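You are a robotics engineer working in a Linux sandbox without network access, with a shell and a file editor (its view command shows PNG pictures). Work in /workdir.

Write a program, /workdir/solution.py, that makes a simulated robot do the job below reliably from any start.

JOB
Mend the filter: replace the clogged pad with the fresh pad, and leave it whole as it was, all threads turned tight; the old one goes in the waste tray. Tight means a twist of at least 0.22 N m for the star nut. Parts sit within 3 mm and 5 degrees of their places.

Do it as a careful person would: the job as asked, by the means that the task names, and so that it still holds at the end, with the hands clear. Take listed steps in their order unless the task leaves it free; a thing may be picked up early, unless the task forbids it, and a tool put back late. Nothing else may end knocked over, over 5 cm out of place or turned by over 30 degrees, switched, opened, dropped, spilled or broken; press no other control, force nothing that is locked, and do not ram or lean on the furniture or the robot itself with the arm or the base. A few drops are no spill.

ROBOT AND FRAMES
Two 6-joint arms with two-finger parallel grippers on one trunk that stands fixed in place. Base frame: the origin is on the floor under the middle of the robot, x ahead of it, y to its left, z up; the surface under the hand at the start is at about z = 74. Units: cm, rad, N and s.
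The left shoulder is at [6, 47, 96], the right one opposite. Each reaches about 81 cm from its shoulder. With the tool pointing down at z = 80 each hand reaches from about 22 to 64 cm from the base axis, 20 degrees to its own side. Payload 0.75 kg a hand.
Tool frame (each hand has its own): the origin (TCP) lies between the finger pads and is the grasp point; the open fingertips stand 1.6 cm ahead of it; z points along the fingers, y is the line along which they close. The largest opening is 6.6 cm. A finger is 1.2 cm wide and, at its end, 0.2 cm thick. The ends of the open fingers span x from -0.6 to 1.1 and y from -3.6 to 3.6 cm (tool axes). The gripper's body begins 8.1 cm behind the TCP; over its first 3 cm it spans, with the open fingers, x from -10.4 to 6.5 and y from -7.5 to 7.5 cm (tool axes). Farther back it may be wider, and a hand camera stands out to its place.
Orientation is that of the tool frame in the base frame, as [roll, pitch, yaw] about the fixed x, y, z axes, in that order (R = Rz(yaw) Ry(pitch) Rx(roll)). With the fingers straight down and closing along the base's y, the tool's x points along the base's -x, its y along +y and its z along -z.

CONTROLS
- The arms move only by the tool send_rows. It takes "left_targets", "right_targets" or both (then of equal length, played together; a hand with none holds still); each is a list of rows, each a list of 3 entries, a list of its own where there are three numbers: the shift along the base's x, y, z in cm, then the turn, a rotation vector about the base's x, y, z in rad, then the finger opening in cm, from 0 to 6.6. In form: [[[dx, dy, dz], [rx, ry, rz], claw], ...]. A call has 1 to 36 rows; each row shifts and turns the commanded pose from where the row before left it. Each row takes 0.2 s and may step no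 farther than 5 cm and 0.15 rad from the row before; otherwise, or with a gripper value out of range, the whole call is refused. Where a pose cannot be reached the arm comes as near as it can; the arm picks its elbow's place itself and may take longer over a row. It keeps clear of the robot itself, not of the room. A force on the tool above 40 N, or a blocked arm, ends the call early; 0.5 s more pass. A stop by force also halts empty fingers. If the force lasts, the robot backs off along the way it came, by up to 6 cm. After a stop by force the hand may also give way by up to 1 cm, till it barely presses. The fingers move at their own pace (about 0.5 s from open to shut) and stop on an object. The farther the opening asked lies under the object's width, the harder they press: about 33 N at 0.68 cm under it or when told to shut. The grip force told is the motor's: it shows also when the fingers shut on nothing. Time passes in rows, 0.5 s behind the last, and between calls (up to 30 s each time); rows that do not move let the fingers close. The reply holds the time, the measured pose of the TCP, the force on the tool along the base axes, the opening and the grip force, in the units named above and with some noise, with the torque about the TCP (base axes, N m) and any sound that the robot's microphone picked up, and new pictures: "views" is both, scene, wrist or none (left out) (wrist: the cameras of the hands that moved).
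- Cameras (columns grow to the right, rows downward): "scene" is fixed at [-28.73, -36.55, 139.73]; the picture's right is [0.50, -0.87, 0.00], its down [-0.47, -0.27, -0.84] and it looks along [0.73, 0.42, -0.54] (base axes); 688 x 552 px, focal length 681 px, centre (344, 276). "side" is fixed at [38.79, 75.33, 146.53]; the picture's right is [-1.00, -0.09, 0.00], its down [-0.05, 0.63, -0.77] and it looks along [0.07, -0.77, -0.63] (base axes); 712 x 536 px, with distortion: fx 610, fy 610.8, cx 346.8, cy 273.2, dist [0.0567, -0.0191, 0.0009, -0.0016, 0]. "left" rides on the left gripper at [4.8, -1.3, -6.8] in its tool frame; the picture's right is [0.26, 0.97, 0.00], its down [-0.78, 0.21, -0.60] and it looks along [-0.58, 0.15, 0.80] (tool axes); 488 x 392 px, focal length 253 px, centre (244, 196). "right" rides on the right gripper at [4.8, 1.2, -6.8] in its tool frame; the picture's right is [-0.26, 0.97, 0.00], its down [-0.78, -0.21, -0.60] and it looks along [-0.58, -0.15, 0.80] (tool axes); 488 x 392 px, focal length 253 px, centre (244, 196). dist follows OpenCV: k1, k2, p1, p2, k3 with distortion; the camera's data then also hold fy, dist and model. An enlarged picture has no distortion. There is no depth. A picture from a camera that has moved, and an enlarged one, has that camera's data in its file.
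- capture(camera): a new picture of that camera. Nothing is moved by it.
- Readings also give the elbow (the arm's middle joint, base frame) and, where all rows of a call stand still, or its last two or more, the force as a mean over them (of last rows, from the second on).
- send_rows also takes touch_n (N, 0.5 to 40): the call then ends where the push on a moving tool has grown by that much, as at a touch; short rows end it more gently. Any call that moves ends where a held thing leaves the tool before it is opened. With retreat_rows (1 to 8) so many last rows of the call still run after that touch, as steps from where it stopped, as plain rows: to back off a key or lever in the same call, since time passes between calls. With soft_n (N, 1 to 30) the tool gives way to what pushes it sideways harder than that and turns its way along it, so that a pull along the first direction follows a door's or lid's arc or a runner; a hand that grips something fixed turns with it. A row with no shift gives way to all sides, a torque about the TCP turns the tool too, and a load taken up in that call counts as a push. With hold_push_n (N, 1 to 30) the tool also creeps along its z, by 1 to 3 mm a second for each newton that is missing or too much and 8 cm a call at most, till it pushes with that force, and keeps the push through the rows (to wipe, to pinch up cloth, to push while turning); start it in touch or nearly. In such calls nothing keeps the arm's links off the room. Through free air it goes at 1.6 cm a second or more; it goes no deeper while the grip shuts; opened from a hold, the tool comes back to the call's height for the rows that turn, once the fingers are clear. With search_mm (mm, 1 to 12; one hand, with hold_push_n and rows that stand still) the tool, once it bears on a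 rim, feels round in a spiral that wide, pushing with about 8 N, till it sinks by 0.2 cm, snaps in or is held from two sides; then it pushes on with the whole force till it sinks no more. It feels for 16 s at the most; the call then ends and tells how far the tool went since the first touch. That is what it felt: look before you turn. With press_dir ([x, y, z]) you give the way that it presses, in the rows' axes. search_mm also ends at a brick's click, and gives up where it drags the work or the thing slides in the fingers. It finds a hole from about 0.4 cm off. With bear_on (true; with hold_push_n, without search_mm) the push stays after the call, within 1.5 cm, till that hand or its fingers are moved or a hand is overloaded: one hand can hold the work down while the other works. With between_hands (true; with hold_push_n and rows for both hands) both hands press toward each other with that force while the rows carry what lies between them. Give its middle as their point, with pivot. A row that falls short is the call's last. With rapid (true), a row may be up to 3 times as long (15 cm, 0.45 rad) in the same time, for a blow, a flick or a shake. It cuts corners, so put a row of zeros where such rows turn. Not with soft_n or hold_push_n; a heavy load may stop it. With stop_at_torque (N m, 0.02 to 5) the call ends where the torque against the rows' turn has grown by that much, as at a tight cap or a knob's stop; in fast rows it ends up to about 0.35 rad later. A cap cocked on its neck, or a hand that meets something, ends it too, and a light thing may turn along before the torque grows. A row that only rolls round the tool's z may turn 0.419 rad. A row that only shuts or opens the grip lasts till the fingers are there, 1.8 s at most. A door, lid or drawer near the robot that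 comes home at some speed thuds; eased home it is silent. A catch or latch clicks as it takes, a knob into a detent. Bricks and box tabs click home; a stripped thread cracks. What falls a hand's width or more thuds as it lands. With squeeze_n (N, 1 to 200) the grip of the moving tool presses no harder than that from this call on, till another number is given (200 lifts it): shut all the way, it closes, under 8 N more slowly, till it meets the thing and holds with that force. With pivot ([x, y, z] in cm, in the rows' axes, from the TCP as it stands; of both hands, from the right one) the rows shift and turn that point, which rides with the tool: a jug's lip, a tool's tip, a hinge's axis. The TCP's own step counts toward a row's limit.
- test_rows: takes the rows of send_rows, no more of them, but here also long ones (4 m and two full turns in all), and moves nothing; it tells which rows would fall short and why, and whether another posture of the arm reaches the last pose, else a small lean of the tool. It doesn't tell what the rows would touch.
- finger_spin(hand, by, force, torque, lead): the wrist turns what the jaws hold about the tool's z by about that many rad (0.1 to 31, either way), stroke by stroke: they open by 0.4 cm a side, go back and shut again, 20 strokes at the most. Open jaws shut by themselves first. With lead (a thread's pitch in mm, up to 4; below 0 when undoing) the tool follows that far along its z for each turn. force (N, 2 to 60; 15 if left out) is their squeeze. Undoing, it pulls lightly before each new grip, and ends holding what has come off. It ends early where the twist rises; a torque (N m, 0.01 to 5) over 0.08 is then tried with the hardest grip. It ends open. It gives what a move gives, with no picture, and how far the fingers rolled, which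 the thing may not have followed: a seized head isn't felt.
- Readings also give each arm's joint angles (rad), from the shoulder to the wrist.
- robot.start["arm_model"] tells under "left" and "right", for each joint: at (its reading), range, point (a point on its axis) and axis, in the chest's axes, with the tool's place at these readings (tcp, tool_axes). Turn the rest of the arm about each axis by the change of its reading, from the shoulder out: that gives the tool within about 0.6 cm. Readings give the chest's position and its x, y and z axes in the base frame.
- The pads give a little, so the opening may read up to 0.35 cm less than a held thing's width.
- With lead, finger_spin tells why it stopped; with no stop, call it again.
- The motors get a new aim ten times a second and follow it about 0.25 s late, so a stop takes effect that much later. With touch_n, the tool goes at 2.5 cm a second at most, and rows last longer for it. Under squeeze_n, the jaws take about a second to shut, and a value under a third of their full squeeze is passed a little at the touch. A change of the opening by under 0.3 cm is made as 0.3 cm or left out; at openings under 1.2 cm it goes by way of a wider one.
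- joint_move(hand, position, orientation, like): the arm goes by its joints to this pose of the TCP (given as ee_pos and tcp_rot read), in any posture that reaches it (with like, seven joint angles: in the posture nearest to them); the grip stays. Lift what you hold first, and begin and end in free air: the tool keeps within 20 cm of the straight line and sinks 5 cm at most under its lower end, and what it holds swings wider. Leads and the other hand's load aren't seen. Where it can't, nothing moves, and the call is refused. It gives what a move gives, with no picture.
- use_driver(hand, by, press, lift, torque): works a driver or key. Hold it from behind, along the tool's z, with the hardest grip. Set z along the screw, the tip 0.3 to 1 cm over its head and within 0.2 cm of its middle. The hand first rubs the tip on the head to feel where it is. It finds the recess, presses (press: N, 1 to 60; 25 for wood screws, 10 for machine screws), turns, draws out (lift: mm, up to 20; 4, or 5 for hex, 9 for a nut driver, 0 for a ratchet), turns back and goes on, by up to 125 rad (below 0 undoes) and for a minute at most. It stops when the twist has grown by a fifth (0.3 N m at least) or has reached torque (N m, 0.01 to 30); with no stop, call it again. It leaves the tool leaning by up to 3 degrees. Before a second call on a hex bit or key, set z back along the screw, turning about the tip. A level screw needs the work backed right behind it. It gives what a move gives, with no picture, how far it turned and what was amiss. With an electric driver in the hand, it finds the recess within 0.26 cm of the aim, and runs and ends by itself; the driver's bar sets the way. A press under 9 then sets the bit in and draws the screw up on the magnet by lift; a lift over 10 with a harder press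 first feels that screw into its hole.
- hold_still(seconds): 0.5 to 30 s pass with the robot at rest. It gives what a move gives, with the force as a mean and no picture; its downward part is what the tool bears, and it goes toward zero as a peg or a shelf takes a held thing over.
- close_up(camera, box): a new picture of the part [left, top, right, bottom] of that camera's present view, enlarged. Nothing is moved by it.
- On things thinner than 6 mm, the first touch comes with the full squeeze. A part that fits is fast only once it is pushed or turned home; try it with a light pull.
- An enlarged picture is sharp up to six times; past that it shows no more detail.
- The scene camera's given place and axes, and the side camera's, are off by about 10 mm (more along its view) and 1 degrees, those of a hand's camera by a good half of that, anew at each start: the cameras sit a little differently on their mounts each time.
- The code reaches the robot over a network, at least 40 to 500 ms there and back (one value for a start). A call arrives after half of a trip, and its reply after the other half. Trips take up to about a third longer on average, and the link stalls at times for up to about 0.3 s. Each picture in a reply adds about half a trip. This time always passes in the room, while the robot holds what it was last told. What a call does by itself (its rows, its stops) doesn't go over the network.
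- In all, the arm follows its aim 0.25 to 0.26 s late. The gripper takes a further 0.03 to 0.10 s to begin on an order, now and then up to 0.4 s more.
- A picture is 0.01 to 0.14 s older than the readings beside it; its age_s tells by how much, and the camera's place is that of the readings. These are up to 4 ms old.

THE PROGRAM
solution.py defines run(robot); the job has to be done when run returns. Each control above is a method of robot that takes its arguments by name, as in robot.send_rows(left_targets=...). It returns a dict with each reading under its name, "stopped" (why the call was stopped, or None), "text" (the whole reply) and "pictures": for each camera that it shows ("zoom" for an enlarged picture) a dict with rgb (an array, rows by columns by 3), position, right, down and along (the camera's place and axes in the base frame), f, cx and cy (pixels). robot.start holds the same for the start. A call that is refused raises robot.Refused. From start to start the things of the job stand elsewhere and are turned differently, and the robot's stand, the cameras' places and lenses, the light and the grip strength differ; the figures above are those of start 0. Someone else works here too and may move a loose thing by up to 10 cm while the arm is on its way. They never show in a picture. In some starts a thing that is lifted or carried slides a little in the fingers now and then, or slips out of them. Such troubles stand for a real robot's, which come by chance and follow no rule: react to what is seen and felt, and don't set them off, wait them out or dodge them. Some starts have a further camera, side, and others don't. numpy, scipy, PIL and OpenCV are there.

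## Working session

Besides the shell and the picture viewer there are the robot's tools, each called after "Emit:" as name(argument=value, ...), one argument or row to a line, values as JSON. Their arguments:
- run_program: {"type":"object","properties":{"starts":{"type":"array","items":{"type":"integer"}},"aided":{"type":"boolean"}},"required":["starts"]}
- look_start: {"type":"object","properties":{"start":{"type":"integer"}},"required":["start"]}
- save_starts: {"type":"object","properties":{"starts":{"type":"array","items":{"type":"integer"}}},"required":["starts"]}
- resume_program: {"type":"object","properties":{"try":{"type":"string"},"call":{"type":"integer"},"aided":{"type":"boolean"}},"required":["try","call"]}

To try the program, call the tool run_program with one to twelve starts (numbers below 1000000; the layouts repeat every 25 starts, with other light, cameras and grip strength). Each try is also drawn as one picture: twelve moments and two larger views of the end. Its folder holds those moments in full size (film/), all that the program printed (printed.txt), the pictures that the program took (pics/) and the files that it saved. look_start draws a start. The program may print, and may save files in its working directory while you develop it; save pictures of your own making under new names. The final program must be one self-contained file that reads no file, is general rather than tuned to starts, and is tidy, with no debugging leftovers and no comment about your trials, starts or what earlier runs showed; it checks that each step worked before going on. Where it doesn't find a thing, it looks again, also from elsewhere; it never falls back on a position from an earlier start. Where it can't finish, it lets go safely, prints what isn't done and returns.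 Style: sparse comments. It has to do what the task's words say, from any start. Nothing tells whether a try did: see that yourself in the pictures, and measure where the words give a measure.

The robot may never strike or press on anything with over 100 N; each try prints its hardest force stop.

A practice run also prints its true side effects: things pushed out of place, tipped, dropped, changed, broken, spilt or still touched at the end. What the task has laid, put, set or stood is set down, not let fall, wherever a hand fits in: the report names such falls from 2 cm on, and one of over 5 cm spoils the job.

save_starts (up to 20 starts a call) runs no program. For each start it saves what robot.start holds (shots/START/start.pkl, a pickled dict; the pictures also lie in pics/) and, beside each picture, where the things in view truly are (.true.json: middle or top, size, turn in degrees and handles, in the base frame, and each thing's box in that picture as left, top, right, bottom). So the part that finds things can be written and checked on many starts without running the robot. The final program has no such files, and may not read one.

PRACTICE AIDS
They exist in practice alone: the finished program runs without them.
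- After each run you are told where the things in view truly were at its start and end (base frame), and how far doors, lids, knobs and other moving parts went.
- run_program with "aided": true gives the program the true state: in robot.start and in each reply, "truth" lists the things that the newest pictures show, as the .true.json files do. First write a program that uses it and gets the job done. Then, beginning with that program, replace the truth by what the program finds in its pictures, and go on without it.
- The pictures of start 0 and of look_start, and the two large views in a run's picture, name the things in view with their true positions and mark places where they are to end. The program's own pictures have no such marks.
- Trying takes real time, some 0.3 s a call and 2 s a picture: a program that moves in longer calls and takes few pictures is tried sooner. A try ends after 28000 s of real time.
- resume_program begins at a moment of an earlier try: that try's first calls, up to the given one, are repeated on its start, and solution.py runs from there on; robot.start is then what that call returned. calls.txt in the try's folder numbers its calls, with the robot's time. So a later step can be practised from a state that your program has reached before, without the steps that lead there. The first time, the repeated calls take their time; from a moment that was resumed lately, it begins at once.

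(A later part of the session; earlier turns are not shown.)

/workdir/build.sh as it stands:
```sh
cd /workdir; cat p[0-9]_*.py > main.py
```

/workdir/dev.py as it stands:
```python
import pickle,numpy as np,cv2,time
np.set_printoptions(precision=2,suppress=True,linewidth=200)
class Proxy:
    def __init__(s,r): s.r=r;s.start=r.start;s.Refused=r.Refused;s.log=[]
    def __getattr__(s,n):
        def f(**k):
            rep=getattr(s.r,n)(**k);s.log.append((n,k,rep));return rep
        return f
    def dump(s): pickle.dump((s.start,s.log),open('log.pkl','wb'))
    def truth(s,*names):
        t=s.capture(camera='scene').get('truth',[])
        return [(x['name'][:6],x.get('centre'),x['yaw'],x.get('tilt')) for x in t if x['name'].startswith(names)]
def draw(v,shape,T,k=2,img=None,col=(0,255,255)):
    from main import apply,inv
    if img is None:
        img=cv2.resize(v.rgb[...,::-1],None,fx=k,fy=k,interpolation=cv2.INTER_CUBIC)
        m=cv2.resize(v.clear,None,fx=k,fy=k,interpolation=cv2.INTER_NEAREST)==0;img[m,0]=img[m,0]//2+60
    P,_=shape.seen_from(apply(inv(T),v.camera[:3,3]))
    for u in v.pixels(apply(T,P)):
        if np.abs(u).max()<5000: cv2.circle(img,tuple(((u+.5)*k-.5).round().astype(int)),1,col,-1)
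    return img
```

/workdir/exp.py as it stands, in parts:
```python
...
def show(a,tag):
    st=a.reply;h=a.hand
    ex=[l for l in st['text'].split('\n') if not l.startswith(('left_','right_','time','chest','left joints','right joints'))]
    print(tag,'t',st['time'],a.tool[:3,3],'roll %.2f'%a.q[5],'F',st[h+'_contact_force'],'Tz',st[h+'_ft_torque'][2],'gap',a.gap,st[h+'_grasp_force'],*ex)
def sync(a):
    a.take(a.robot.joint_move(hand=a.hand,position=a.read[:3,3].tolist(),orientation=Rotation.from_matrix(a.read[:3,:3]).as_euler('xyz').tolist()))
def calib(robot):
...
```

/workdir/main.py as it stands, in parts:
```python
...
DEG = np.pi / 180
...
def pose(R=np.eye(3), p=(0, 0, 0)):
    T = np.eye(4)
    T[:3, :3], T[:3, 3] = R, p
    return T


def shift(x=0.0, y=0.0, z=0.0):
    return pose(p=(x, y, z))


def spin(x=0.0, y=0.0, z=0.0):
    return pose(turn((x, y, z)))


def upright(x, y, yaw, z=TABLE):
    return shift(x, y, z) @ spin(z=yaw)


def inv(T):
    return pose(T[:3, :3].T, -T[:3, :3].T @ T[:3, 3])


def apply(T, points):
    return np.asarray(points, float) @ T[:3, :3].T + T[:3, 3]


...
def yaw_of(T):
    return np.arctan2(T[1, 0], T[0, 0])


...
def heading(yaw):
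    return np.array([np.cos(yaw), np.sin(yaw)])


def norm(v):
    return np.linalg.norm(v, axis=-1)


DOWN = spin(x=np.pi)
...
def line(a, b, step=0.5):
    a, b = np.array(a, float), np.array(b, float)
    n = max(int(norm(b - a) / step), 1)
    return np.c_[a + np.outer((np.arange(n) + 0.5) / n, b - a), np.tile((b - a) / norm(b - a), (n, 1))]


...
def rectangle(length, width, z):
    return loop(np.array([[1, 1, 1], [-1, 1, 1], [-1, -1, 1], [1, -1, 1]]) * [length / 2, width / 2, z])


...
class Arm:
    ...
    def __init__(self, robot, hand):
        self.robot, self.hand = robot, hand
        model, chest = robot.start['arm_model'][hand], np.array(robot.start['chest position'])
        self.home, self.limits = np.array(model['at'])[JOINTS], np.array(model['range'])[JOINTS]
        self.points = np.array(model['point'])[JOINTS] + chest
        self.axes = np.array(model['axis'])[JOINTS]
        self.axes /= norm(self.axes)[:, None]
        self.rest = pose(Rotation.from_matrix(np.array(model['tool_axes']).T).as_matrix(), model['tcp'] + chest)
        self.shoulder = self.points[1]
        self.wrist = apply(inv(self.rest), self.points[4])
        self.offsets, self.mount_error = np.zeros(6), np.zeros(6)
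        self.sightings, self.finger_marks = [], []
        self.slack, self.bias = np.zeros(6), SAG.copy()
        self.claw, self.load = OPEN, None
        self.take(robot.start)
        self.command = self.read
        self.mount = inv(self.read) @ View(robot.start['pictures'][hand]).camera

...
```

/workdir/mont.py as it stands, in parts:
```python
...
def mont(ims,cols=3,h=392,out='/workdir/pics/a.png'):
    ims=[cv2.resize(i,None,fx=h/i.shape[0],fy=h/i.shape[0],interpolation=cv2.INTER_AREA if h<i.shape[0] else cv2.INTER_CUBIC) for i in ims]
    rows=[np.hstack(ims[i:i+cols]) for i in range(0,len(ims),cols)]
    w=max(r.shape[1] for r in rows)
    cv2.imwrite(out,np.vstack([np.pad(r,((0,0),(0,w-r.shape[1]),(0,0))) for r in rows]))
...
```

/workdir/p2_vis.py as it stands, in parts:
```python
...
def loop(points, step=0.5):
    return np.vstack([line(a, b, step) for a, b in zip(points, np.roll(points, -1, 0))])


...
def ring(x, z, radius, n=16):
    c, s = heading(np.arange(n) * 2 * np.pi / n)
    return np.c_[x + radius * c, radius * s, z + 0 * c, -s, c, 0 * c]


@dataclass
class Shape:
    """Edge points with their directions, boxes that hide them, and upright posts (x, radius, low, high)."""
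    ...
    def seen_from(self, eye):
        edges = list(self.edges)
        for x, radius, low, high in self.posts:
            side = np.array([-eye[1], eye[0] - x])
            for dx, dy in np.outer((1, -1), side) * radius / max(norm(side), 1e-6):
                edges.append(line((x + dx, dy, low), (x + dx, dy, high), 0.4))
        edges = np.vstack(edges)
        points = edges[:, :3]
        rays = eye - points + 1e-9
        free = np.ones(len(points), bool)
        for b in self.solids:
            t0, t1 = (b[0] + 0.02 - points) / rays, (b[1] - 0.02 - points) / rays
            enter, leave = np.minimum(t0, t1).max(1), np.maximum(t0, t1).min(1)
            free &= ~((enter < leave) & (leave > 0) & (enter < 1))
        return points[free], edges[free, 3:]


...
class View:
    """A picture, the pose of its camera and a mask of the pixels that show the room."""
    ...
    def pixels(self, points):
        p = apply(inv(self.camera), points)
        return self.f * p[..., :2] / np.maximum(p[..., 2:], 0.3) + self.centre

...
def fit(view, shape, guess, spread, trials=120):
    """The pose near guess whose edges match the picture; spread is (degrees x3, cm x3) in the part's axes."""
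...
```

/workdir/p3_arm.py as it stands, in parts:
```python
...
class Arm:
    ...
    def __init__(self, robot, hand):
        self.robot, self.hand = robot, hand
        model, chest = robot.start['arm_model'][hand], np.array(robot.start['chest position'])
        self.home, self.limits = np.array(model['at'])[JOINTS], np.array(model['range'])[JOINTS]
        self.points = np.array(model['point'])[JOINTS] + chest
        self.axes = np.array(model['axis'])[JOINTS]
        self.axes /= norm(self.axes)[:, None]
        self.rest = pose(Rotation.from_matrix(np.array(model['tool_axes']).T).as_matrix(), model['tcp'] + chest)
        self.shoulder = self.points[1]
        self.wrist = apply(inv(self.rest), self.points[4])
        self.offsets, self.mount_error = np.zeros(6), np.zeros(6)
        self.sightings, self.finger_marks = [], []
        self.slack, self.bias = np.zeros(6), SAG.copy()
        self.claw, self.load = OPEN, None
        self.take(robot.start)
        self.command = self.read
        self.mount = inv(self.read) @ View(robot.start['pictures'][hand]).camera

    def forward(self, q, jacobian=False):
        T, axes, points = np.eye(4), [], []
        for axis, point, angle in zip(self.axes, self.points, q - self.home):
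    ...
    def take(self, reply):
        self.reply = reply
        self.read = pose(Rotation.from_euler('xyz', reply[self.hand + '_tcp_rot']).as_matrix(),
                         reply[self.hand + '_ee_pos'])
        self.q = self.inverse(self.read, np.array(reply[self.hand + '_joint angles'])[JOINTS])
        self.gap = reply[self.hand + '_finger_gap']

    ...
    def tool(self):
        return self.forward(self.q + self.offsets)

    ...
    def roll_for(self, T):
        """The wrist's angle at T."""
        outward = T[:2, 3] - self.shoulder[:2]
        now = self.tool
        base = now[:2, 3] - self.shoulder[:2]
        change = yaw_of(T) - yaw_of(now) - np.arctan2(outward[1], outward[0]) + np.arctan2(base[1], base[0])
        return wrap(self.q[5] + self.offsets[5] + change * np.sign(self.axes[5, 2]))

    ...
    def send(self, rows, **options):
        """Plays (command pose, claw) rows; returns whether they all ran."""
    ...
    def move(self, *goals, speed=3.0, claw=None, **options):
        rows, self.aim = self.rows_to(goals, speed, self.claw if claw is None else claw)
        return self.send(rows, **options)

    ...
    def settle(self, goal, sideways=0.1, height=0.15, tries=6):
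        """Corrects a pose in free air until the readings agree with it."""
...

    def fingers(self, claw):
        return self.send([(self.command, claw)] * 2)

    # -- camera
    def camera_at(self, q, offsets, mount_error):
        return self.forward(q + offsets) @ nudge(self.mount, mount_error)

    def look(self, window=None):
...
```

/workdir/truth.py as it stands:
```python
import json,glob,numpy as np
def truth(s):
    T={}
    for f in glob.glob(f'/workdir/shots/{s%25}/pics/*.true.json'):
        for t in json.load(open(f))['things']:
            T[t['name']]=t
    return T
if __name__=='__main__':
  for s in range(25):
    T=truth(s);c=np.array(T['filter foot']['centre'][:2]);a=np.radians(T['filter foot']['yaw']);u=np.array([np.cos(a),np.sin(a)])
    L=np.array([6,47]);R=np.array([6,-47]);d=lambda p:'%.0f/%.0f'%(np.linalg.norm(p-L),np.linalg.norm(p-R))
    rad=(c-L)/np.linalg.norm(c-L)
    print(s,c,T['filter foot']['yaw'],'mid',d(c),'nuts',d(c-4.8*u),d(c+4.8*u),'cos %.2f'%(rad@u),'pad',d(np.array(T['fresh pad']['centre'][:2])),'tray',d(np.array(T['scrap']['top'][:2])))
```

View /workdir/pics/a.png

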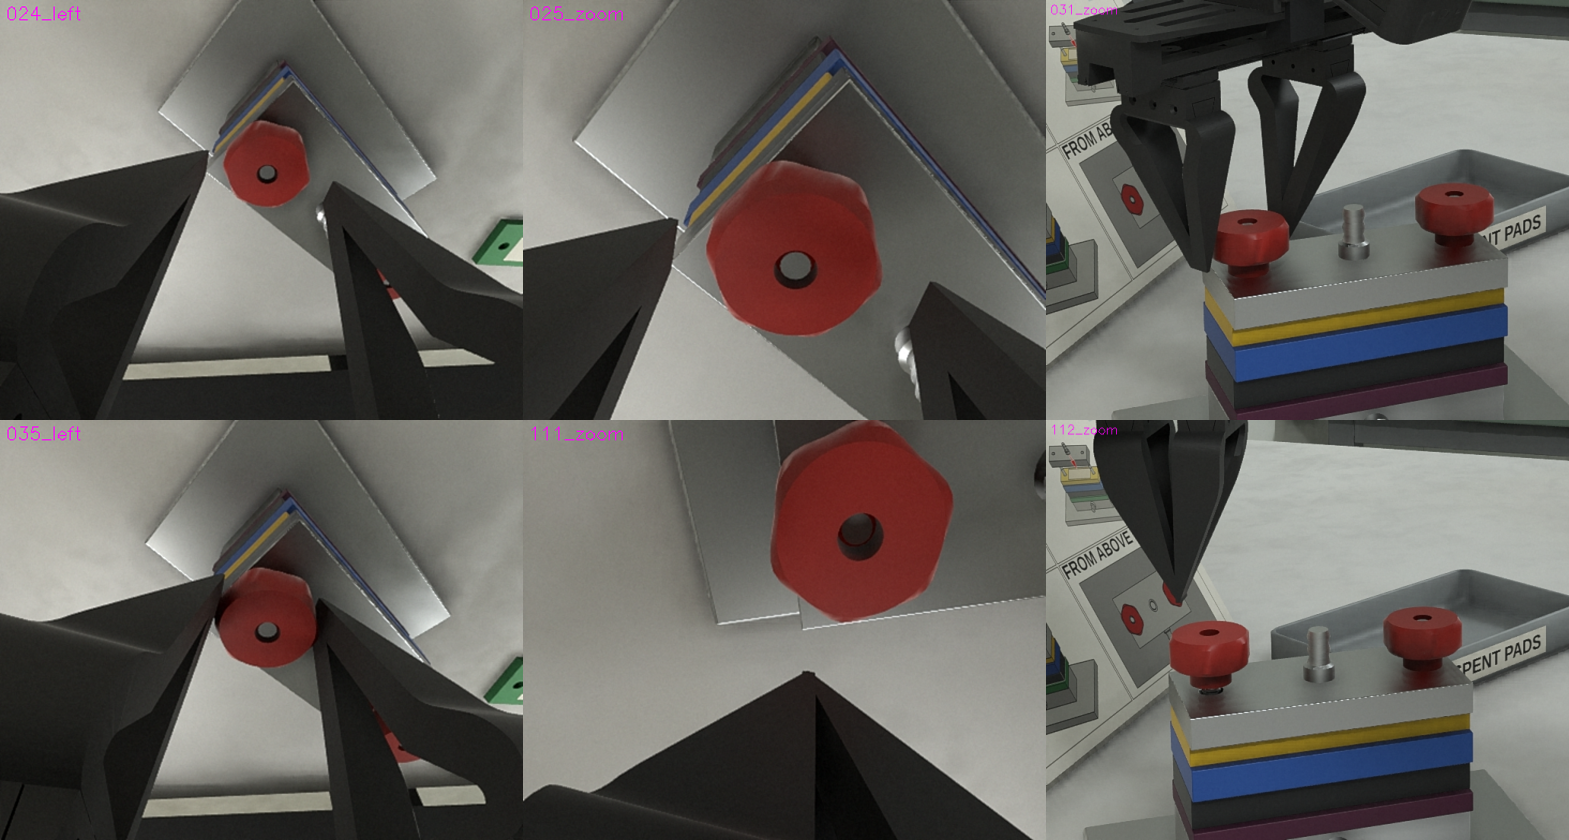

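View /workdir/runs/011_start8/film.png

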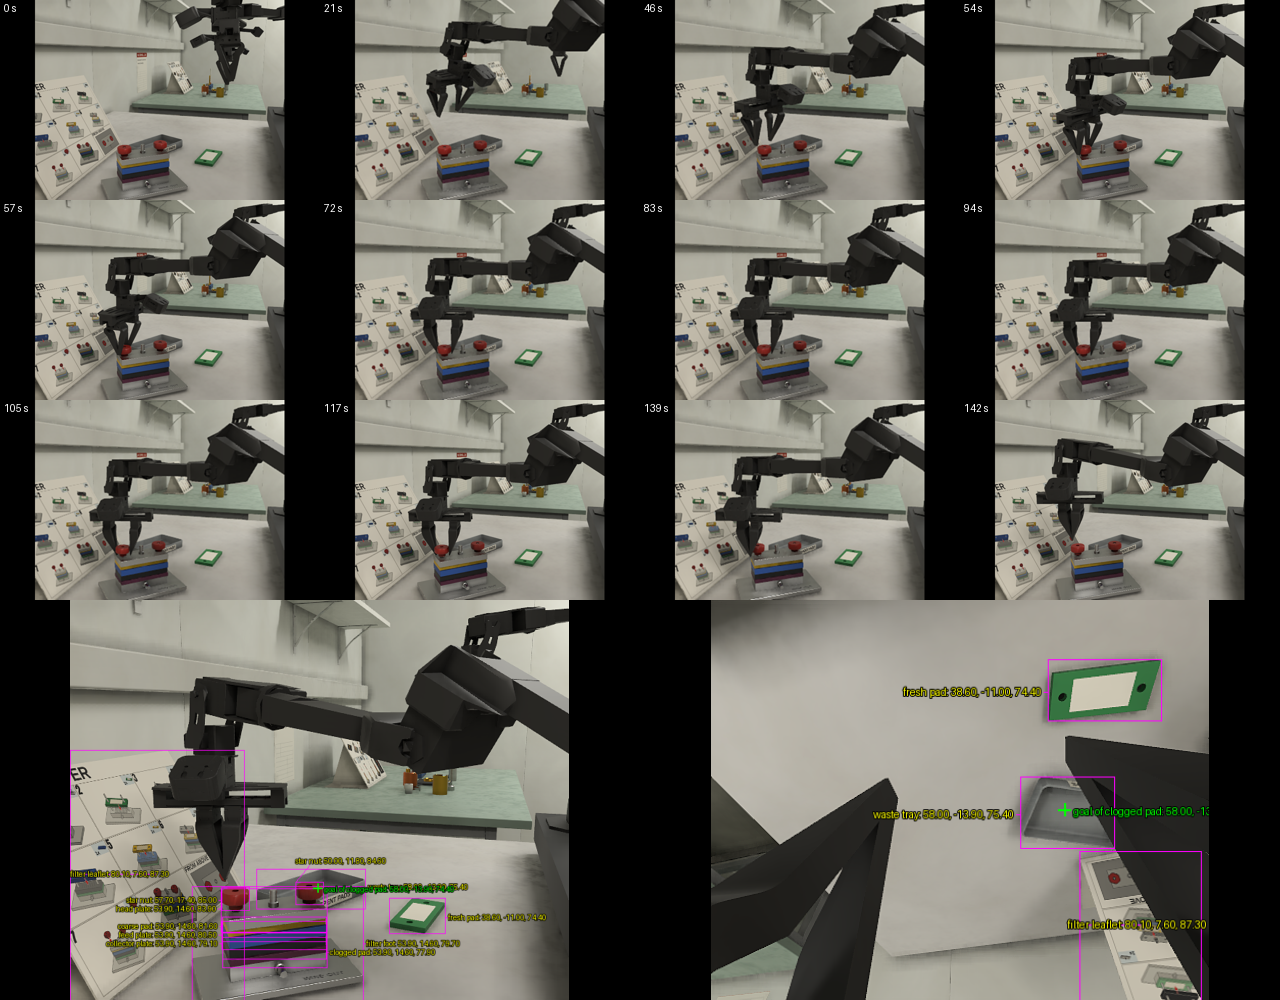

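```bash
cd /workdir && python3 -c "
import cv2,numpy as np
from mont import mont
a=cv2.imread('runs/011_start8/pics/112_zoom.png');print(a.shape)
b=cv2.imread('runs/011_start8/pics/025_zoom.png');print(b.shape)
c=cv2.imread('runs/011_start8/pics/111_zoom.png')
h,w=a.shape[:2]
mont([a[int(h*.42):int(h*.78),int(w*.18):int(w*.85)],b[int(b.shape[0]*.33):int(b.shape[0]*.85),int(b.shape[1]*.3):int(b.shape[1]*.75)]],2,480)
from truth import truth
for k,v in truth(8).items(): print(k,{a:b for a,b in v.items() if a not in('name','box')})
"; cat mont.py; ls pics | head -50
```

```text
(552, 688, 3)
(392, 488, 3)
filter foot {'centre': [52.5, 13.9, 79.7], 'size': [20.0, 12.0, 11.5], 'yaw': -141.0, 'tilt': 0, 'foot_top_z': [74.0, 85.5]}
fresh pad {'centre': [38.6, -11.0, 74.4], 'size': [12.4, 5.8, 0.9], 'yaw': 81.0, 'tilt': 0, 'foot_top_z': [74.0, 74.9]}
collector plate {'centre': [52.5, 13.9, 79.1], 'size': [12.4, 5.0, 1.4], 'yaw': -141.0, 'tilt': 0, 'foot_top_z': [78.4, 79.8]}
feed plate {'centre': [52.5, 13.9, 80.5], 'size': [12.4, 5.8, 1.4], 'yaw': -141.0, 'tilt': 0, 'foot_top_z': [79.8, 81.2]}
coarse pad {'centre': [52.5, 13.9, 81.6], 'size': [12.4, 5.0, 0.9], 'yaw': -141.0, 'tilt': 0, 'foot_top_z': [81.2, 82.1]}
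head plate {'centre': [52.5, 13.9, 83.9], 'size': [12.4, 5.8, 3.6], 'yaw': -141.0, 'tilt': 0, 'foot_top_z': [82.1, 85.7]}
star nut {'centre': [48.8, 10.8, 84.6], 'size': [3.6, 3.6, 2.2], 'yaw': -141.0, 'tilt': 0, 'foot_top_z': [83.5, 85.7]}
clogged pad {'centre': [52.5, 13.9, 77.9], 'size': [12.4, 5.8, 0.9], 'yaw': -141.0, 'tilt': 0, 'foot_top_z': [77.5, 78.4]}
scrap {'top': [58.0, -13.9, 74.4], 'size': [17.4, 10.4], 'yaw': -116.0}
waste tray {'centre': [58.0, -13.9, 75.4], 'size': [18.0, 11.0, 2.8], 'yaw': -116.0, 'tilt': 0, 'foot_top_z': [74.0, 76.8]}
import cv2,glob,numpy as np,sys
def mont(ims,cols=3,h=392,out='/workdir/pics/a.png'):
    ims=[cv2.resize(i,None,fx=h/i.shape[0],fy=h/i.shape[0],interpolation=cv2.INTER_AREA if h<i.shape[0] else cv2.INTER_CUBIC) for i in ims]
    rows=[np.hstack(ims[i:i+cols]) for i in range(0,len(ims),cols)]
    w=max(r.shape[1] for r in rows)
    cv2.imwrite(out,np.vstack([np.pad(r,((0,0),(0,w-r.shape[1]),(0,0))) for r in rows]))
if __name__=='__main__':
    fs=sys.argv[3:];ims=[]
    for f in fs:
        i=cv2.imread(f);cv2.putText(i,f.split('/')[-1][:-4],(5,18),0,0.55,(255,0,255),1);ims.append(i)
    mont(ims,int(sys.argv[1]),int(sys.argv[2]))
a.png
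m0.png
m1.png
m2.png
```

View /workdir/pics/a.png

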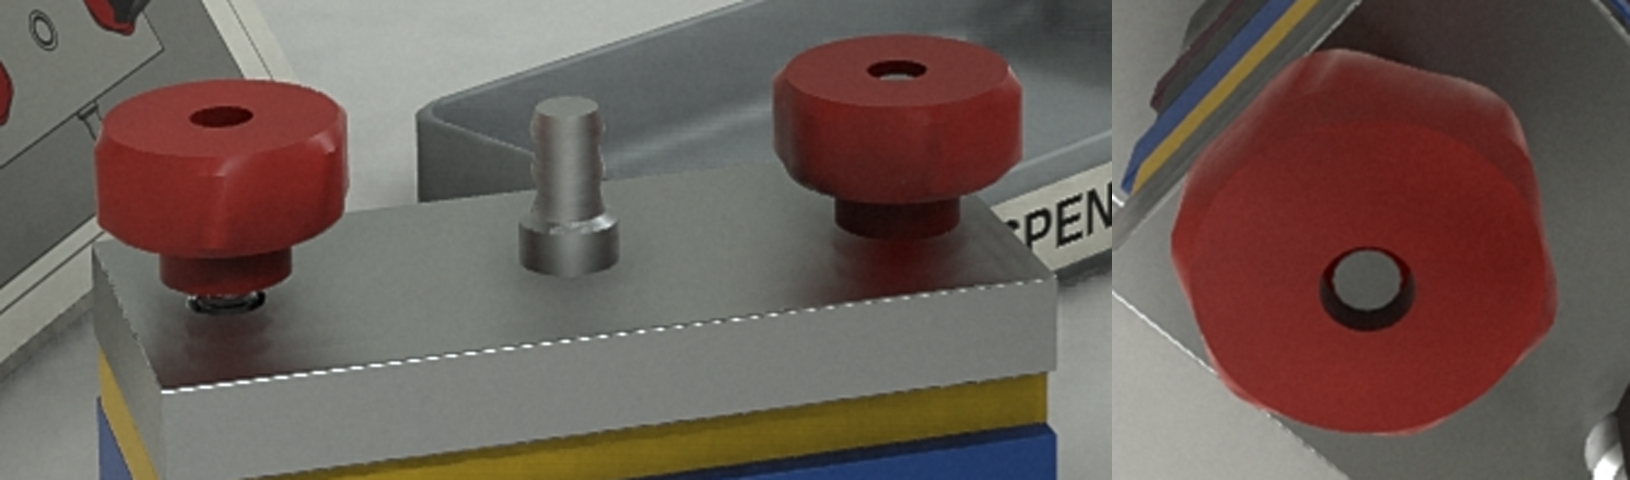

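```bash
cd /workdir && python3 - <<'E'
s=open('p2_vis.py').read()
a=s.index('@dataclass\nclass Shape');b=s.index('        edges = np.vstack(edges)')
s=s[:a]+'''def lathe(profile, x=0.0, n=24):
    """Points on an upright body of (height, radius, depth of six lobes) rings."""
    angles = np.arange(n) * 2 * np.pi / n
    return np.vstack([np.c_[(heading(angles) * (radius + lobes * np.cos(6 * angles))).T + (x, 0), [z] * n]
                      for z, radius, lobes in profile])


def silhouette(points, eye):
    rays = points - eye
    along, *across = np.linalg.svd(rays.mean(0)[None])[2]
    flat = rays @ np.transpose(across) / (rays @ along)[:, None]
    return loop(points[cv2.convexHull(flat.astype(np.float32) * 1000, returnPoints=False)[:, 0]], 0.3)


@dataclass
class Shape:
    """Edge points with their directions, boxes that hide them, and convex bodies that show as outlines."""
    edges: list
    solids: list = field(default_factory=list)
    bodies: list = field(default_factory=list)

    def seen_from(self, eye):
        edges = self.edges + [silhouette(body, eye) for body in self.bodies]
'''+s[b:]
open('p2_vis.py','w').write(s)
s=open('p3_arm.py').read()
s=s.replace('''        self.take(robot.start)
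        self.command = self.read
        self.mount = inv(self.read) @ View(robot.start['pictures'][hand]).camera
''','''        self.take(robot.start)
        self.mount = inv(self.read) @ View(robot.start['pictures'][hand]).camera
        self.command = self.read
        self.take(robot.joint_move(hand=hand, position=robot.start[hand + '_ee_pos'],
                                   orientation=robot.start[hand + '_tcp_rot']))
''')
s=s.replace('''    def fingers(self, claw):
        return self.send([(self.command, claw)] * 2)
''','''    def fingers(self, claw, **options):
        return self.send([(self.command, claw)] * 2, **options)

    def relax(self):
        """Takes the strain off a hand that something holds in place."""
        self.slack = np.zeros(6)
        self.send([(self.forward(self.q + self.bias), self.claw)])

    def roll(self, angle, rise=0.0, step=0.4, **options):
        n = int(abs(angle) / step) + 1
        return self.send([(shift(z=rise * k / n) @ self.command @ spin(z=angle * k / n), self.claw)
                          for k in range(1, n + 1)], **options)
''')
open('p3_arm.py','w').write(s)
s=open('exp.py').read()
s=s.replace("    sync(a)\n","")
s+='''
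NUT=Shape([ring(0,2.2,.44,20)],[],[lathe([(.8,1.58,0),(.97,1.73,.07),(2.02,1.73,.07),(2.2,1.58,0)],n=36)])
def zoomat(a,p,size=200):
    v=View(a.robot.start['pictures'][a.hand],a.camera_at(a.q,a.offsets,a.mount_error));u=v.pixels(p)
    w,h=size,int(size*.8);x=int(np.clip(u[0]-w/2,0,488-w));y=int(np.clip(u[1]-h/2,0,392-h))
    return a.look([x,y,x+w,y+h])
'''
open('exp.py','w').write(s)
E
sh build.sh
cat > solution.py <<'E'
import sys; sys.path.insert(0,'/workdir')
from exp import *
def run(robot):
    robot=Proxy(robot)
    try:
        a,r,F=calib(robot)
        N=min((F@shift(x,0,9.5) for x in(-4.8,4.8)),key=lambda T:norm(T[:2,3]-a.shoulder[:2]))
        def grip(N): return min((upright(*N[:2,3],yaw_of(N)+k*np.pi/3,N[2,3]+2.5)@DOWN for k in range(6)),key=lambda T:abs(a.roll_for(T)+2.45))
        G=grip(N)
        a.move(shift(z=6)@G,shift(z=2.5)@G,claw=5.2);a.settle(shift(z=2.5)@G)
        f=fit(zoomat(a,N[:3,3]+(0,0,1.7)),NUT,N,(.5,.5,20,.3,.3,.1));print(f.quality,f.pose[:3,3],N[:3,3]);N=f.pose
        for k in range(24):
            G=grip(N)
            if k==0:a.move(G,speed=1)
            a.settle(G,height=.25)
            v=a.look();f=fit(v,NUT,N,(.5,.5,10,.2,.2,.15));N=f.pose
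            if k in(0,5):cv2.imwrite('n%d.png'%k,draw(v,NUT,N,3))
            a.settle(grip(N),sideways=.12,height=.3)
            e=apply(inv(a.tool),N[:3,3])
            a.fingers(0);a.relax();g=a.gap
            a.roll(-5*np.pi/3,.1);z=a.tool[2,3];Fr=a.reply['left_contact_force']
            a.move(shift(z=.7)@a.tool)
            print(k,'q%.2f'%f.quality,N[:3,3],'off',e[:2],'gap',g,a.gap,Fr,'rise %.2f'%(a.tool[2,3]-z),a.reply['left_contact_force'],a.reply['text'].count('sound'),[(x[1],x[2]) for x in robot.truth('star')])
            if a.tool[2,3]>z+.35:break
            a.relax();a.fingers(5.2);a.roll(5*np.pi/3)
        for i in range(4):
            a.move(shift(z=.8)@a.tool);show(a,'up')
        a.look();robot.close_up(camera='scene',box=[150,300,400,500]);print(robot.truth('star','filter f'))
        robot.close_up(camera='scene',box=[0,200,260,480])
    finally: robot.dump()
E
```

```text
(no output)
```

Emit:
run_program(
  starts=[8],
  aided=true,
)

```text
start 8: the program ran to its end; ended at 167 s after 127 calls; force stops 0; side effects: sf nut1 is still touched; picture: runs/012_start8/film.png
truly, at the start (base frame, cm): filter foot middle [52.5, 13.9, 79.7], turned -141.0 degrees; fresh pad middle [38.6, -11.0, 74.4], turned 81.0 degrees; collector plate middle [52.5, 13.9, 79.1], turned -141.0 degrees; feed plate middle [52.5, 13.9, 80.5], turned -141.0 degrees; coarse pad middle [52.5, 13.9, 81.6], turned -141.0 degrees; head plate middle [52.5, 13.9, 83.9], turned -141.0 degrees; star nut middle [56.2, 16.9, 84.6], turned -141.0 degrees; star nut middle [48.8, 10.8, 84.6], turned -141.0 degrees; clogged pad middle [52.5, 13.9, 77.9], turned -141.0 degrees; scrap top [58.0, -13.9, 74.4], turned -116.0 degrees; waste tray middle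 [58.0, -13.9, 75.4], turned -116.0 degrees
truly, at the end (base frame, cm): filter foot middle [51.8, 14.2, 79.7], turned -145.0 degrees; fresh pad middle [38.6, -11.0, 74.4], turned 81.0 degrees; collector plate middle [51.8, 14.2, 79.1], turned -145.0 degrees; feed plate middle [51.8, 14.2, 80.5], turned -145.0 degrees; coarse pad middle [51.8, 14.2, 81.6], turned -145.0 degrees; head plate middle [51.8, 14.2, 83.9], turned -145.0 degrees; star nut middle [55.7, 17.0, 84.6], turned -145.0 degrees; star nut middle [47.8, 11.5, 89.1], turned 92.0 degrees; clogged pad middle [51.8, 14.2, 77.9], turned -145.0 degrees; scrap top [58.0, -13.9, 74.4], turned -116.0 degrees; waste tray middle [58.0, -13.9, 75.4], turned -116.0 degrees; filter leaflet middle [80.1, 7.6, 87.3], turned -88.0 degrees
0.3625933712195099 [48.41 10.8  83.48] [48.46 10.82 83.51]
0 q0.49 [48.35 10.79 83.37] off [ 0.08 -0.02] gap 3.49 3.49 [2.4, -1.4, 1.4] rise 0.02 [-4.8, 4.1, -15.0] 0 [([56.2, 16.9, 84.6], -141.0), ([48.8, 10.8, 84.7], 158.0)]
1 q0.57 [48.21 10.86 83.35] off [0.07 0.01] gap 3.49 3.49 [3.6, -1.8, 0.0] rise 0.02 [-3.5, 2.8, -12.1] 0 [([56.1, 16.9, 84.6], -141.0), ([48.6, 10.9, 84.8], 97.0)]
2 q0.56 [48.06 10.93 83.45] off [0.05 0.09] gap 3.47 3.47 [2.4, -1.7, 0.3] rise 0.03 [-5.1, 3.6, -17.8] 0 [([56.1, 16.9, 84.6], -142.0), ([48.5, 11.0, 84.9], 36.0)]
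3 q0.60 [47.87 11.02 83.56] off [ 0.01 -0.02] gap 3.44 3.42 [4.6, -3.8, -0.1] rise 0.03 [-5.7, 2.9, -15.6] 0 [([56.0, 16.9, 84.6], -143.0), ([48.3, 11.1, 85.0], -27.0)]
4 q0.59 [47.7  11.13 83.68] off [0.11 0.03] gap 3.4 3.42 [2.2, -2.4, 0.4] rise 0.04 [-2.9, 2.6, -17.6] 0 [([55.9, 16.9, 84.6], -144.0), ([48.2, 11.2, 85.1], -87.0)]
5 q0.67 [47.66 11.21 83.86] off [ 0.06 -0.02] gap 3.49 3.49 [2.6, -1.8, -0.3] rise 0.04 [-9.9, 9.4, -15.9] 0 [([55.8, 17.0, 84.6], -145.0), ([47.9, 11.4, 85.2], -147.0)]
6 q0.71 [47.4  11.35 83.96] off [0.05 0.02] gap 3.49 3.49 [2.3, -1.7, -1.6] rise 0.02 [0.0, -0.7, -13.4] 0 [([55.8, 17.0, 84.6], -145.0), ([47.9, 11.5, 85.3], 154.0)]
7 q0.72 [47.3  11.45 84.04] off [ 0.   -0.12] gap 3.49 3.49 [0.3, -0.3, 0.8] rise 0.62 [-0.5, 0.6, -4.3] 0 [([55.7, 17.0, 84.6], -145.0), ([47.8, 11.5, 86.0], 92.0)]
up t 164.1 [47.27 11.62 88.03] roll 2.89 F [-0.6, 0.7, -3.8] Tz -0.06 gap 3.49 27.4
up t 164.9 [47.29 11.6  88.77] roll 2.89 F [-1.3, 0.6, -3.6] Tz -0.01 gap 3.49 27.4
up t 165.7 [47.31 11.57 89.53] roll 2.89 F [0.0, 0.5, -4.0] Tz 0.0 gap 3.49 26.9
up t 166.5 [47.35 11.56 90.37] roll 2.89 F [-0.3, 0.4, -3.8] Tz 0.0 gap 3.49 27.0
[('filter', [51.8, 14.2, 79.7], -145.0, 0), ('star n', [55.7, 17.0, 84.6], -145.0, 0), ('star n', [47.8, 11.5, 89.1], 92.0, 0)]
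```

```bash
cd /workdir && cat > lg.py <<'E'
import pickle,sys,numpy as np
def load(d): return pickle.load(open('runs/%s/log.pkl'%d,'rb'))
if __name__=='__main__':
    st,log=load(sys.argv[1]);a,b=int(sys.argv[2]),int(sys.argv[3])
    for i,(n,k,r) in enumerate(log):
        if not a<=i<b: continue
        if n!='send_rows': print(i,n,k.get('camera',''));continue
        h='left' if 'left_targets' in k else 'right';t=k[h+'_targets']
        d=np.sum([x[0] for x in t],0);w=np.sum([x[1] for x in t],0)
        ex=[l for l in r['text'].split('\n') if l and not l.startswith(('left_','right_','time','chest','left joints','right joints'))]
        print(i,h[0],len(t),d.round(2),w.round(2),t[-1][2],'|',r[h+'_ee_pos'],r[h+'_contact_force'],r[h+'_ft_torque'][2],r[h+'_finger_gap'],{a:b for a,b in k.items() if 'targ' not in a} or '',*ex)
E
python3 lg.py 012_start8 28 62
```

```text
28 l 1 [ 0.23 -0.13  1.65] [-0.01 -0.01 -0.02] 0.0 | [48.64, 10.6, 85.7] [-4.8, 4.1, -15.0] 0.13 3.49 
29 capture scene
30 l 1 [-0.22  0.16 -1.6 ] [ 0.01  0.01 -0.01] 0.0 | [48.66, 10.6, 85.68] [-5.1, 3.1, -2.4] 0.11 3.49 
31 l 2 [0. 0. 0.] [0. 0. 0.] 5.2 | [48.66, 10.59, 85.69] [-1.7, 0.9, -0.5] 0.11 5.19 
32 l 14 [0. 0. 0.] [ 0.19 -0.18 -5.23] 5.2 | [48.62, 10.6, 85.63] [-4.2, 2.7, -1.0] 0.08 5.19 
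33 l 1 [ 0.02 -0.36 -0.2 ] [0.   0.   0.06] 5.2 | [48.75, 10.51, 85.9] [-9.6, 9.4, -1.1] -0.08 5.19 
34 capture left
35 l 1 [-0.35  0.18  0.76] [-0.01 -0.01  0.02] 5.2 | [48.51, 10.62, 85.44] [12.5, -8.5, -2.8] -0.08 5.19 
36 l 1 [ 0.25 -0.16  0.26] [-0.01  0.   -0.01] 5.2 | [48.5, 10.6, 86.03] [-5.5, 5.1, -2.4] 0.07 5.19 
37 l 2 [0. 0. 0.] [0. 0. 0.] 0.0 | [48.53, 10.58, 86.15] [-6.4, 5.1, 0.4] 0.14 3.49 
38 l 1 [-0.08  0.27 -0.08] [0.01 0.01 0.02] 0.0 | [48.53, 10.59, 86.15] [-5.1, 5.9, 0.2] -0.04 3.49 
39 l 14 [0.  0.  0.1] [-0.21  0.17  5.23] 0.0 | [48.66, 10.67, 86.24] [3.6, -1.8, 0.0] -0.11 3.49 
40 l 1 [ 0.29 -0.05  1.61] [-0.01 -0.02 -0.01] 0.0 | [48.49, 10.76, 86.26] [-3.5, 2.8, -12.1] 0.0 3.49 
41 capture scene
42 l 1 [-0.34  0.23 -1.61] [0.02 0.02 0.01] 0.0 | [48.51, 10.75, 86.24] [0.7, 0.1, -0.1] -0.07 3.49 
43 l 2 [0. 0. 0.] [0. 0. 0.] 5.2 | [48.46, 10.79, 86.25] [2.0, -2.0, -0.4] -0.06 5.19 
44 l 14 [0. 0. 0.] [ 0.18 -0.14 -5.23] 5.2 | [48.37, 10.86, 86.32] [-2.2, 2.6, -1.0] 0.06 5.19 
45 l 1 [-0.19 -0.16 -1.76] [-0.    0.01 -0.02] 5.2 | [48.5, 10.49, 85.7] [1.2, -1.1, 3.2] 0.11 5.19 
46 l 1 [ 0.41 -0.03  0.54] [-0.   -0.01  0.01] 5.2 | [48.55, 10.58, 85.65] [-10.4, 8.7, -1.1] -0.02 5.19 
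47 capture left
48 l 1 [-0.59  0.01  1.13] [-0.01 -0.    0.04] 5.2 | [48.4, 10.73, 85.76] [11.7, -9.0, -1.7] -0.07 5.19 
49 l 2 [0. 0. 0.] [0. 0. 0.] 0.0 | [48.3, 10.71, 85.78] [7.7, -6.8, 0.7] -0.05 3.47 
50 l 1 [ 0.13  0.14 -0.54] [0.   0.   0.01] 0.0 | [48.31, 10.71, 85.78] [7.5, -4.7, 0.5] -0.11 3.47 
51 l 14 [0.  0.  0.1] [-0.21  0.18  5.23] 0.0 | [48.41, 10.95, 85.85] [2.4, -1.7, 0.3] -0.17 3.47 
52 l 1 [0.29 0.09 1.58] [-0.01 -0.01 -0.  ] 0.0 | [48.34, 10.97, 85.88] [-5.1, 3.6, -17.8] -0.07 3.47 
53 capture scene
54 l 1 [-0.25  0.17 -1.59] [0.01 0.02 0.01] 0.0 | [48.35, 10.97, 85.86] [5.2, -3.9, 0.4] -0.12 3.47 
55 l 2 [0. 0. 0.] [0. 0. 0.] 5.2 | [48.34, 10.97, 85.86] [6.1, -4.4, -0.5] -0.08 5.17 
56 l 14 [0. 0. 0.] [ 0.19 -0.14 -5.23] 5.2 | [48.18, 11.06, 85.8] [-3.0, 3.7, -1.6] 0.09 5.17 
57 l 1 [ 0.14 -0.95 -0.34] [-0.02 -0.01 -0.04] 5.2 | [48.5, 10.35, 86.13] [-9.4, 8.4, 0.6] 0.08 5.17 
58 l 1 [-0.05  0.96 -0.66] [0.02 0.02 0.01] 5.2 | [48.27, 10.52, 85.78] [-0.9, 0.2, 2.0] 0.09 5.17 
59 l 1 [ 0.31 -0.08  1.43] [-0.02 -0.02  0.01] 5.2 | [48.39, 10.58, 85.78] [10.2, -8.9, -0.9] -0.04 5.17 
60 capture left
61 l 1 [-0.34  0.1   0.25] [-0.01  0.01  0.06] 5.2 | [48.2, 10.71, 86.01] [10.1, -11.0, -1.7] -0.13 5.17 
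```

```bash
cd /workdir && ls runs/012_start8/pics | tail -8; python3 mont.py 3 420 runs/012_start8/n0.png runs/012_start8/n5.png $(ls runs/012_start8/pics/*.png | tail -4 | grep -v scene)
```

```text
144_left.json
144_left.png
145_zoom.json
145_zoom.png
146_scene.json
146_scene.png
147_zoom.json
147_zoom.png
```

View /workdir/pics/a.png

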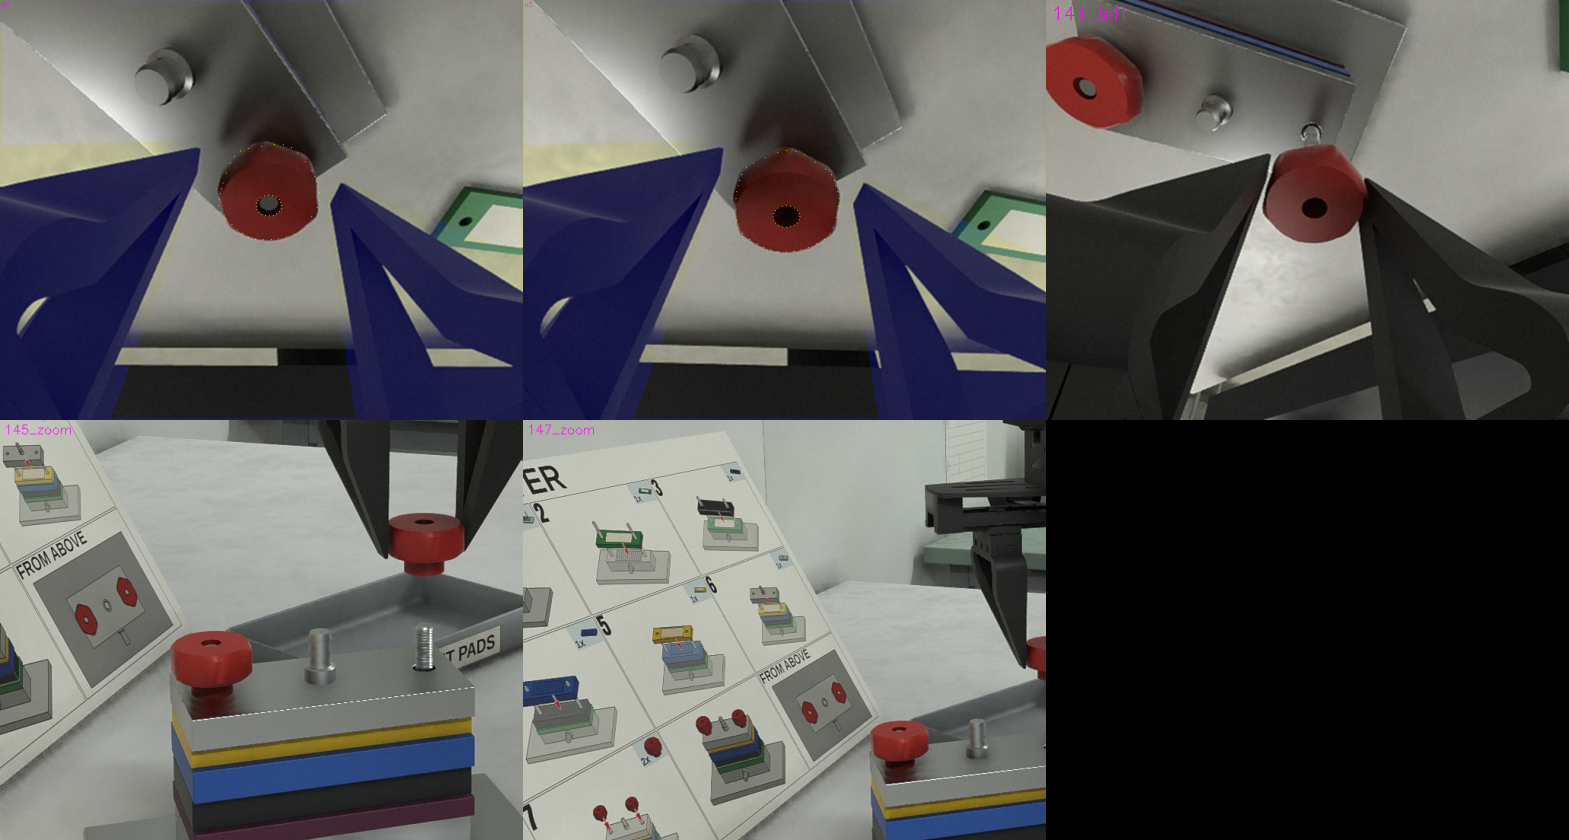

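```bash
cd /workdir
python3 - <<'E'
import numpy as np,pickle,cv2
from truth import truth
from main import *
ims=[]
for s in range(25):
    t=truth(s);f=t['filter foot'];F=upright(*f['centre'][:2],f['yaw']*DEG)
    st=[norm(apply(F,(x,0,12+2+20))-(6,47,96)) for x in(-4.8,4.8)]
    print(s,'far nut stretch %.1f'%max(st),end=' | ' if s%5<4 else '\n')
    im=np.full((330,240,3),255,np.uint8);px=lambda p:(np.c_[(np.atleast_2d(p)[:,0]-10)*3,(65-np.atleast_2d(p)[:,1])*3]).astype(np.int32)
    for y in(47,-47):cv2.circle(im,tuple(px([6,y])[0].tolist()),180,(200,200,200),1)
    cv2.line(im,(24,0),(24,330),(0,0,0),1);cv2.rectangle(im,(0,0),(239,329),(0,0,0),1)
    for n,c in(('filter foot',(255,0,0)),('fresh pad',(0,160,0)),('waste tray',(90,90,90)),('filter leaflet',(0,0,255))):
        if n not in t:continue
        o=t[n];T=upright(*o['centre'][:2],o['yaw']*DEG);l,w=o['size'][:2]
        cv2.polylines(im,[px(apply(T,[(l/2,w/2,0),(-l/2,w/2,0),(-l/2,-w/2,0),(l/2,-w/2,0)]))],True,c,1)
    cv2.putText(im,str(s),(30,20),0,.6,(0,0,0),1);ims.append(im)
from mont import mont
mont(ims,9,240)
st=pickle.load(open('shots/3/start.pkl','rb'));print(st['arm_model']['left']['range'],st['arm_model']['right']['axis'],st['arm_model']['left']['axis'])
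print([ (s,truth(s)['filter leaflet']) for s in range(25) if 'filter leaflet' in truth(s)][:2])
E
```

```text
0 far nut stretch 56.1 | 1 far nut stretch 54.9 | 2 far nut stretch 59.8 | 3 far nut stretch 56.0 | 4 far nut stretch 56.3
5 far nut stretch 51.0 | 6 far nut stretch 56.1 | 7 far nut stretch 51.1 | 8 far nut stretch 59.8 | 9 far nut stretch 53.3
10 far nut stretch 63.4 | 11 far nut stretch 57.1 | 12 far nut stretch 52.7 | 13 far nut stretch 62.8 | 14 far nut stretch 62.2
15 far nut stretch 56.3 | 16 far nut stretch 58.6 | 17 far nut stretch 61.4 | 18 far nut stretch 56.0 | 19 far nut stretch 58.9
20 far nut stretch 56.7 | 21 far nut stretch 55.6 | 22 far nut stretch 57.2 | 23 far nut stretch 51.3 | 24 far nut stretch 56.0
[[-3.05433, 3.05433], [-1.81514, 1.22173], [0.0, 0.0], [0.03491, 3.10669], [-3.05433, 3.05433], [-1.8326, 2.19911], [-3.05433, 3.05433]] [[0.0, 0.0, 1.0], [-0.8785, 0.4777, 0.0], [0.0, 0.0, 0.0], [-0.8785, 0.4777, 0.0], [0.4758, 0.8751, 0.0883], [-0.8786, 0.4776, 0.0009], [-0.0121, -0.0204, -0.9997]] [[0.0, 0.0, -1.0], [0.7558, 0.6548, 0.0], [0.0, 0.0, 0.0], [0.7558, 0.6548, 0.0], [-0.6434, 0.7426, -0.1858], [0.7559, 0.6547, -0.0009], [0.0143, -0.0151, 0.9998]]
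[(2, {'name': 'filter leaflet', 'centre': [74.3, 18.1, 87.3], 'size': [42.0, 19.3, 26.5], 'yaw': -102.0, 'tilt': 0, 'foot_top_z': [74.0, 100.5], 'box': [0, 198, 275, 392]}), (4, {'name': 'filter leaflet', 'centre': [71.9, 17.0, 87.3], 'size': [42.0, 19.3, 26.5], 'yaw': -89.0, 'tilt': 0, 'foot_top_z': [74.0, 100.5], 'box': [0, 194, 311, 392]})]
```

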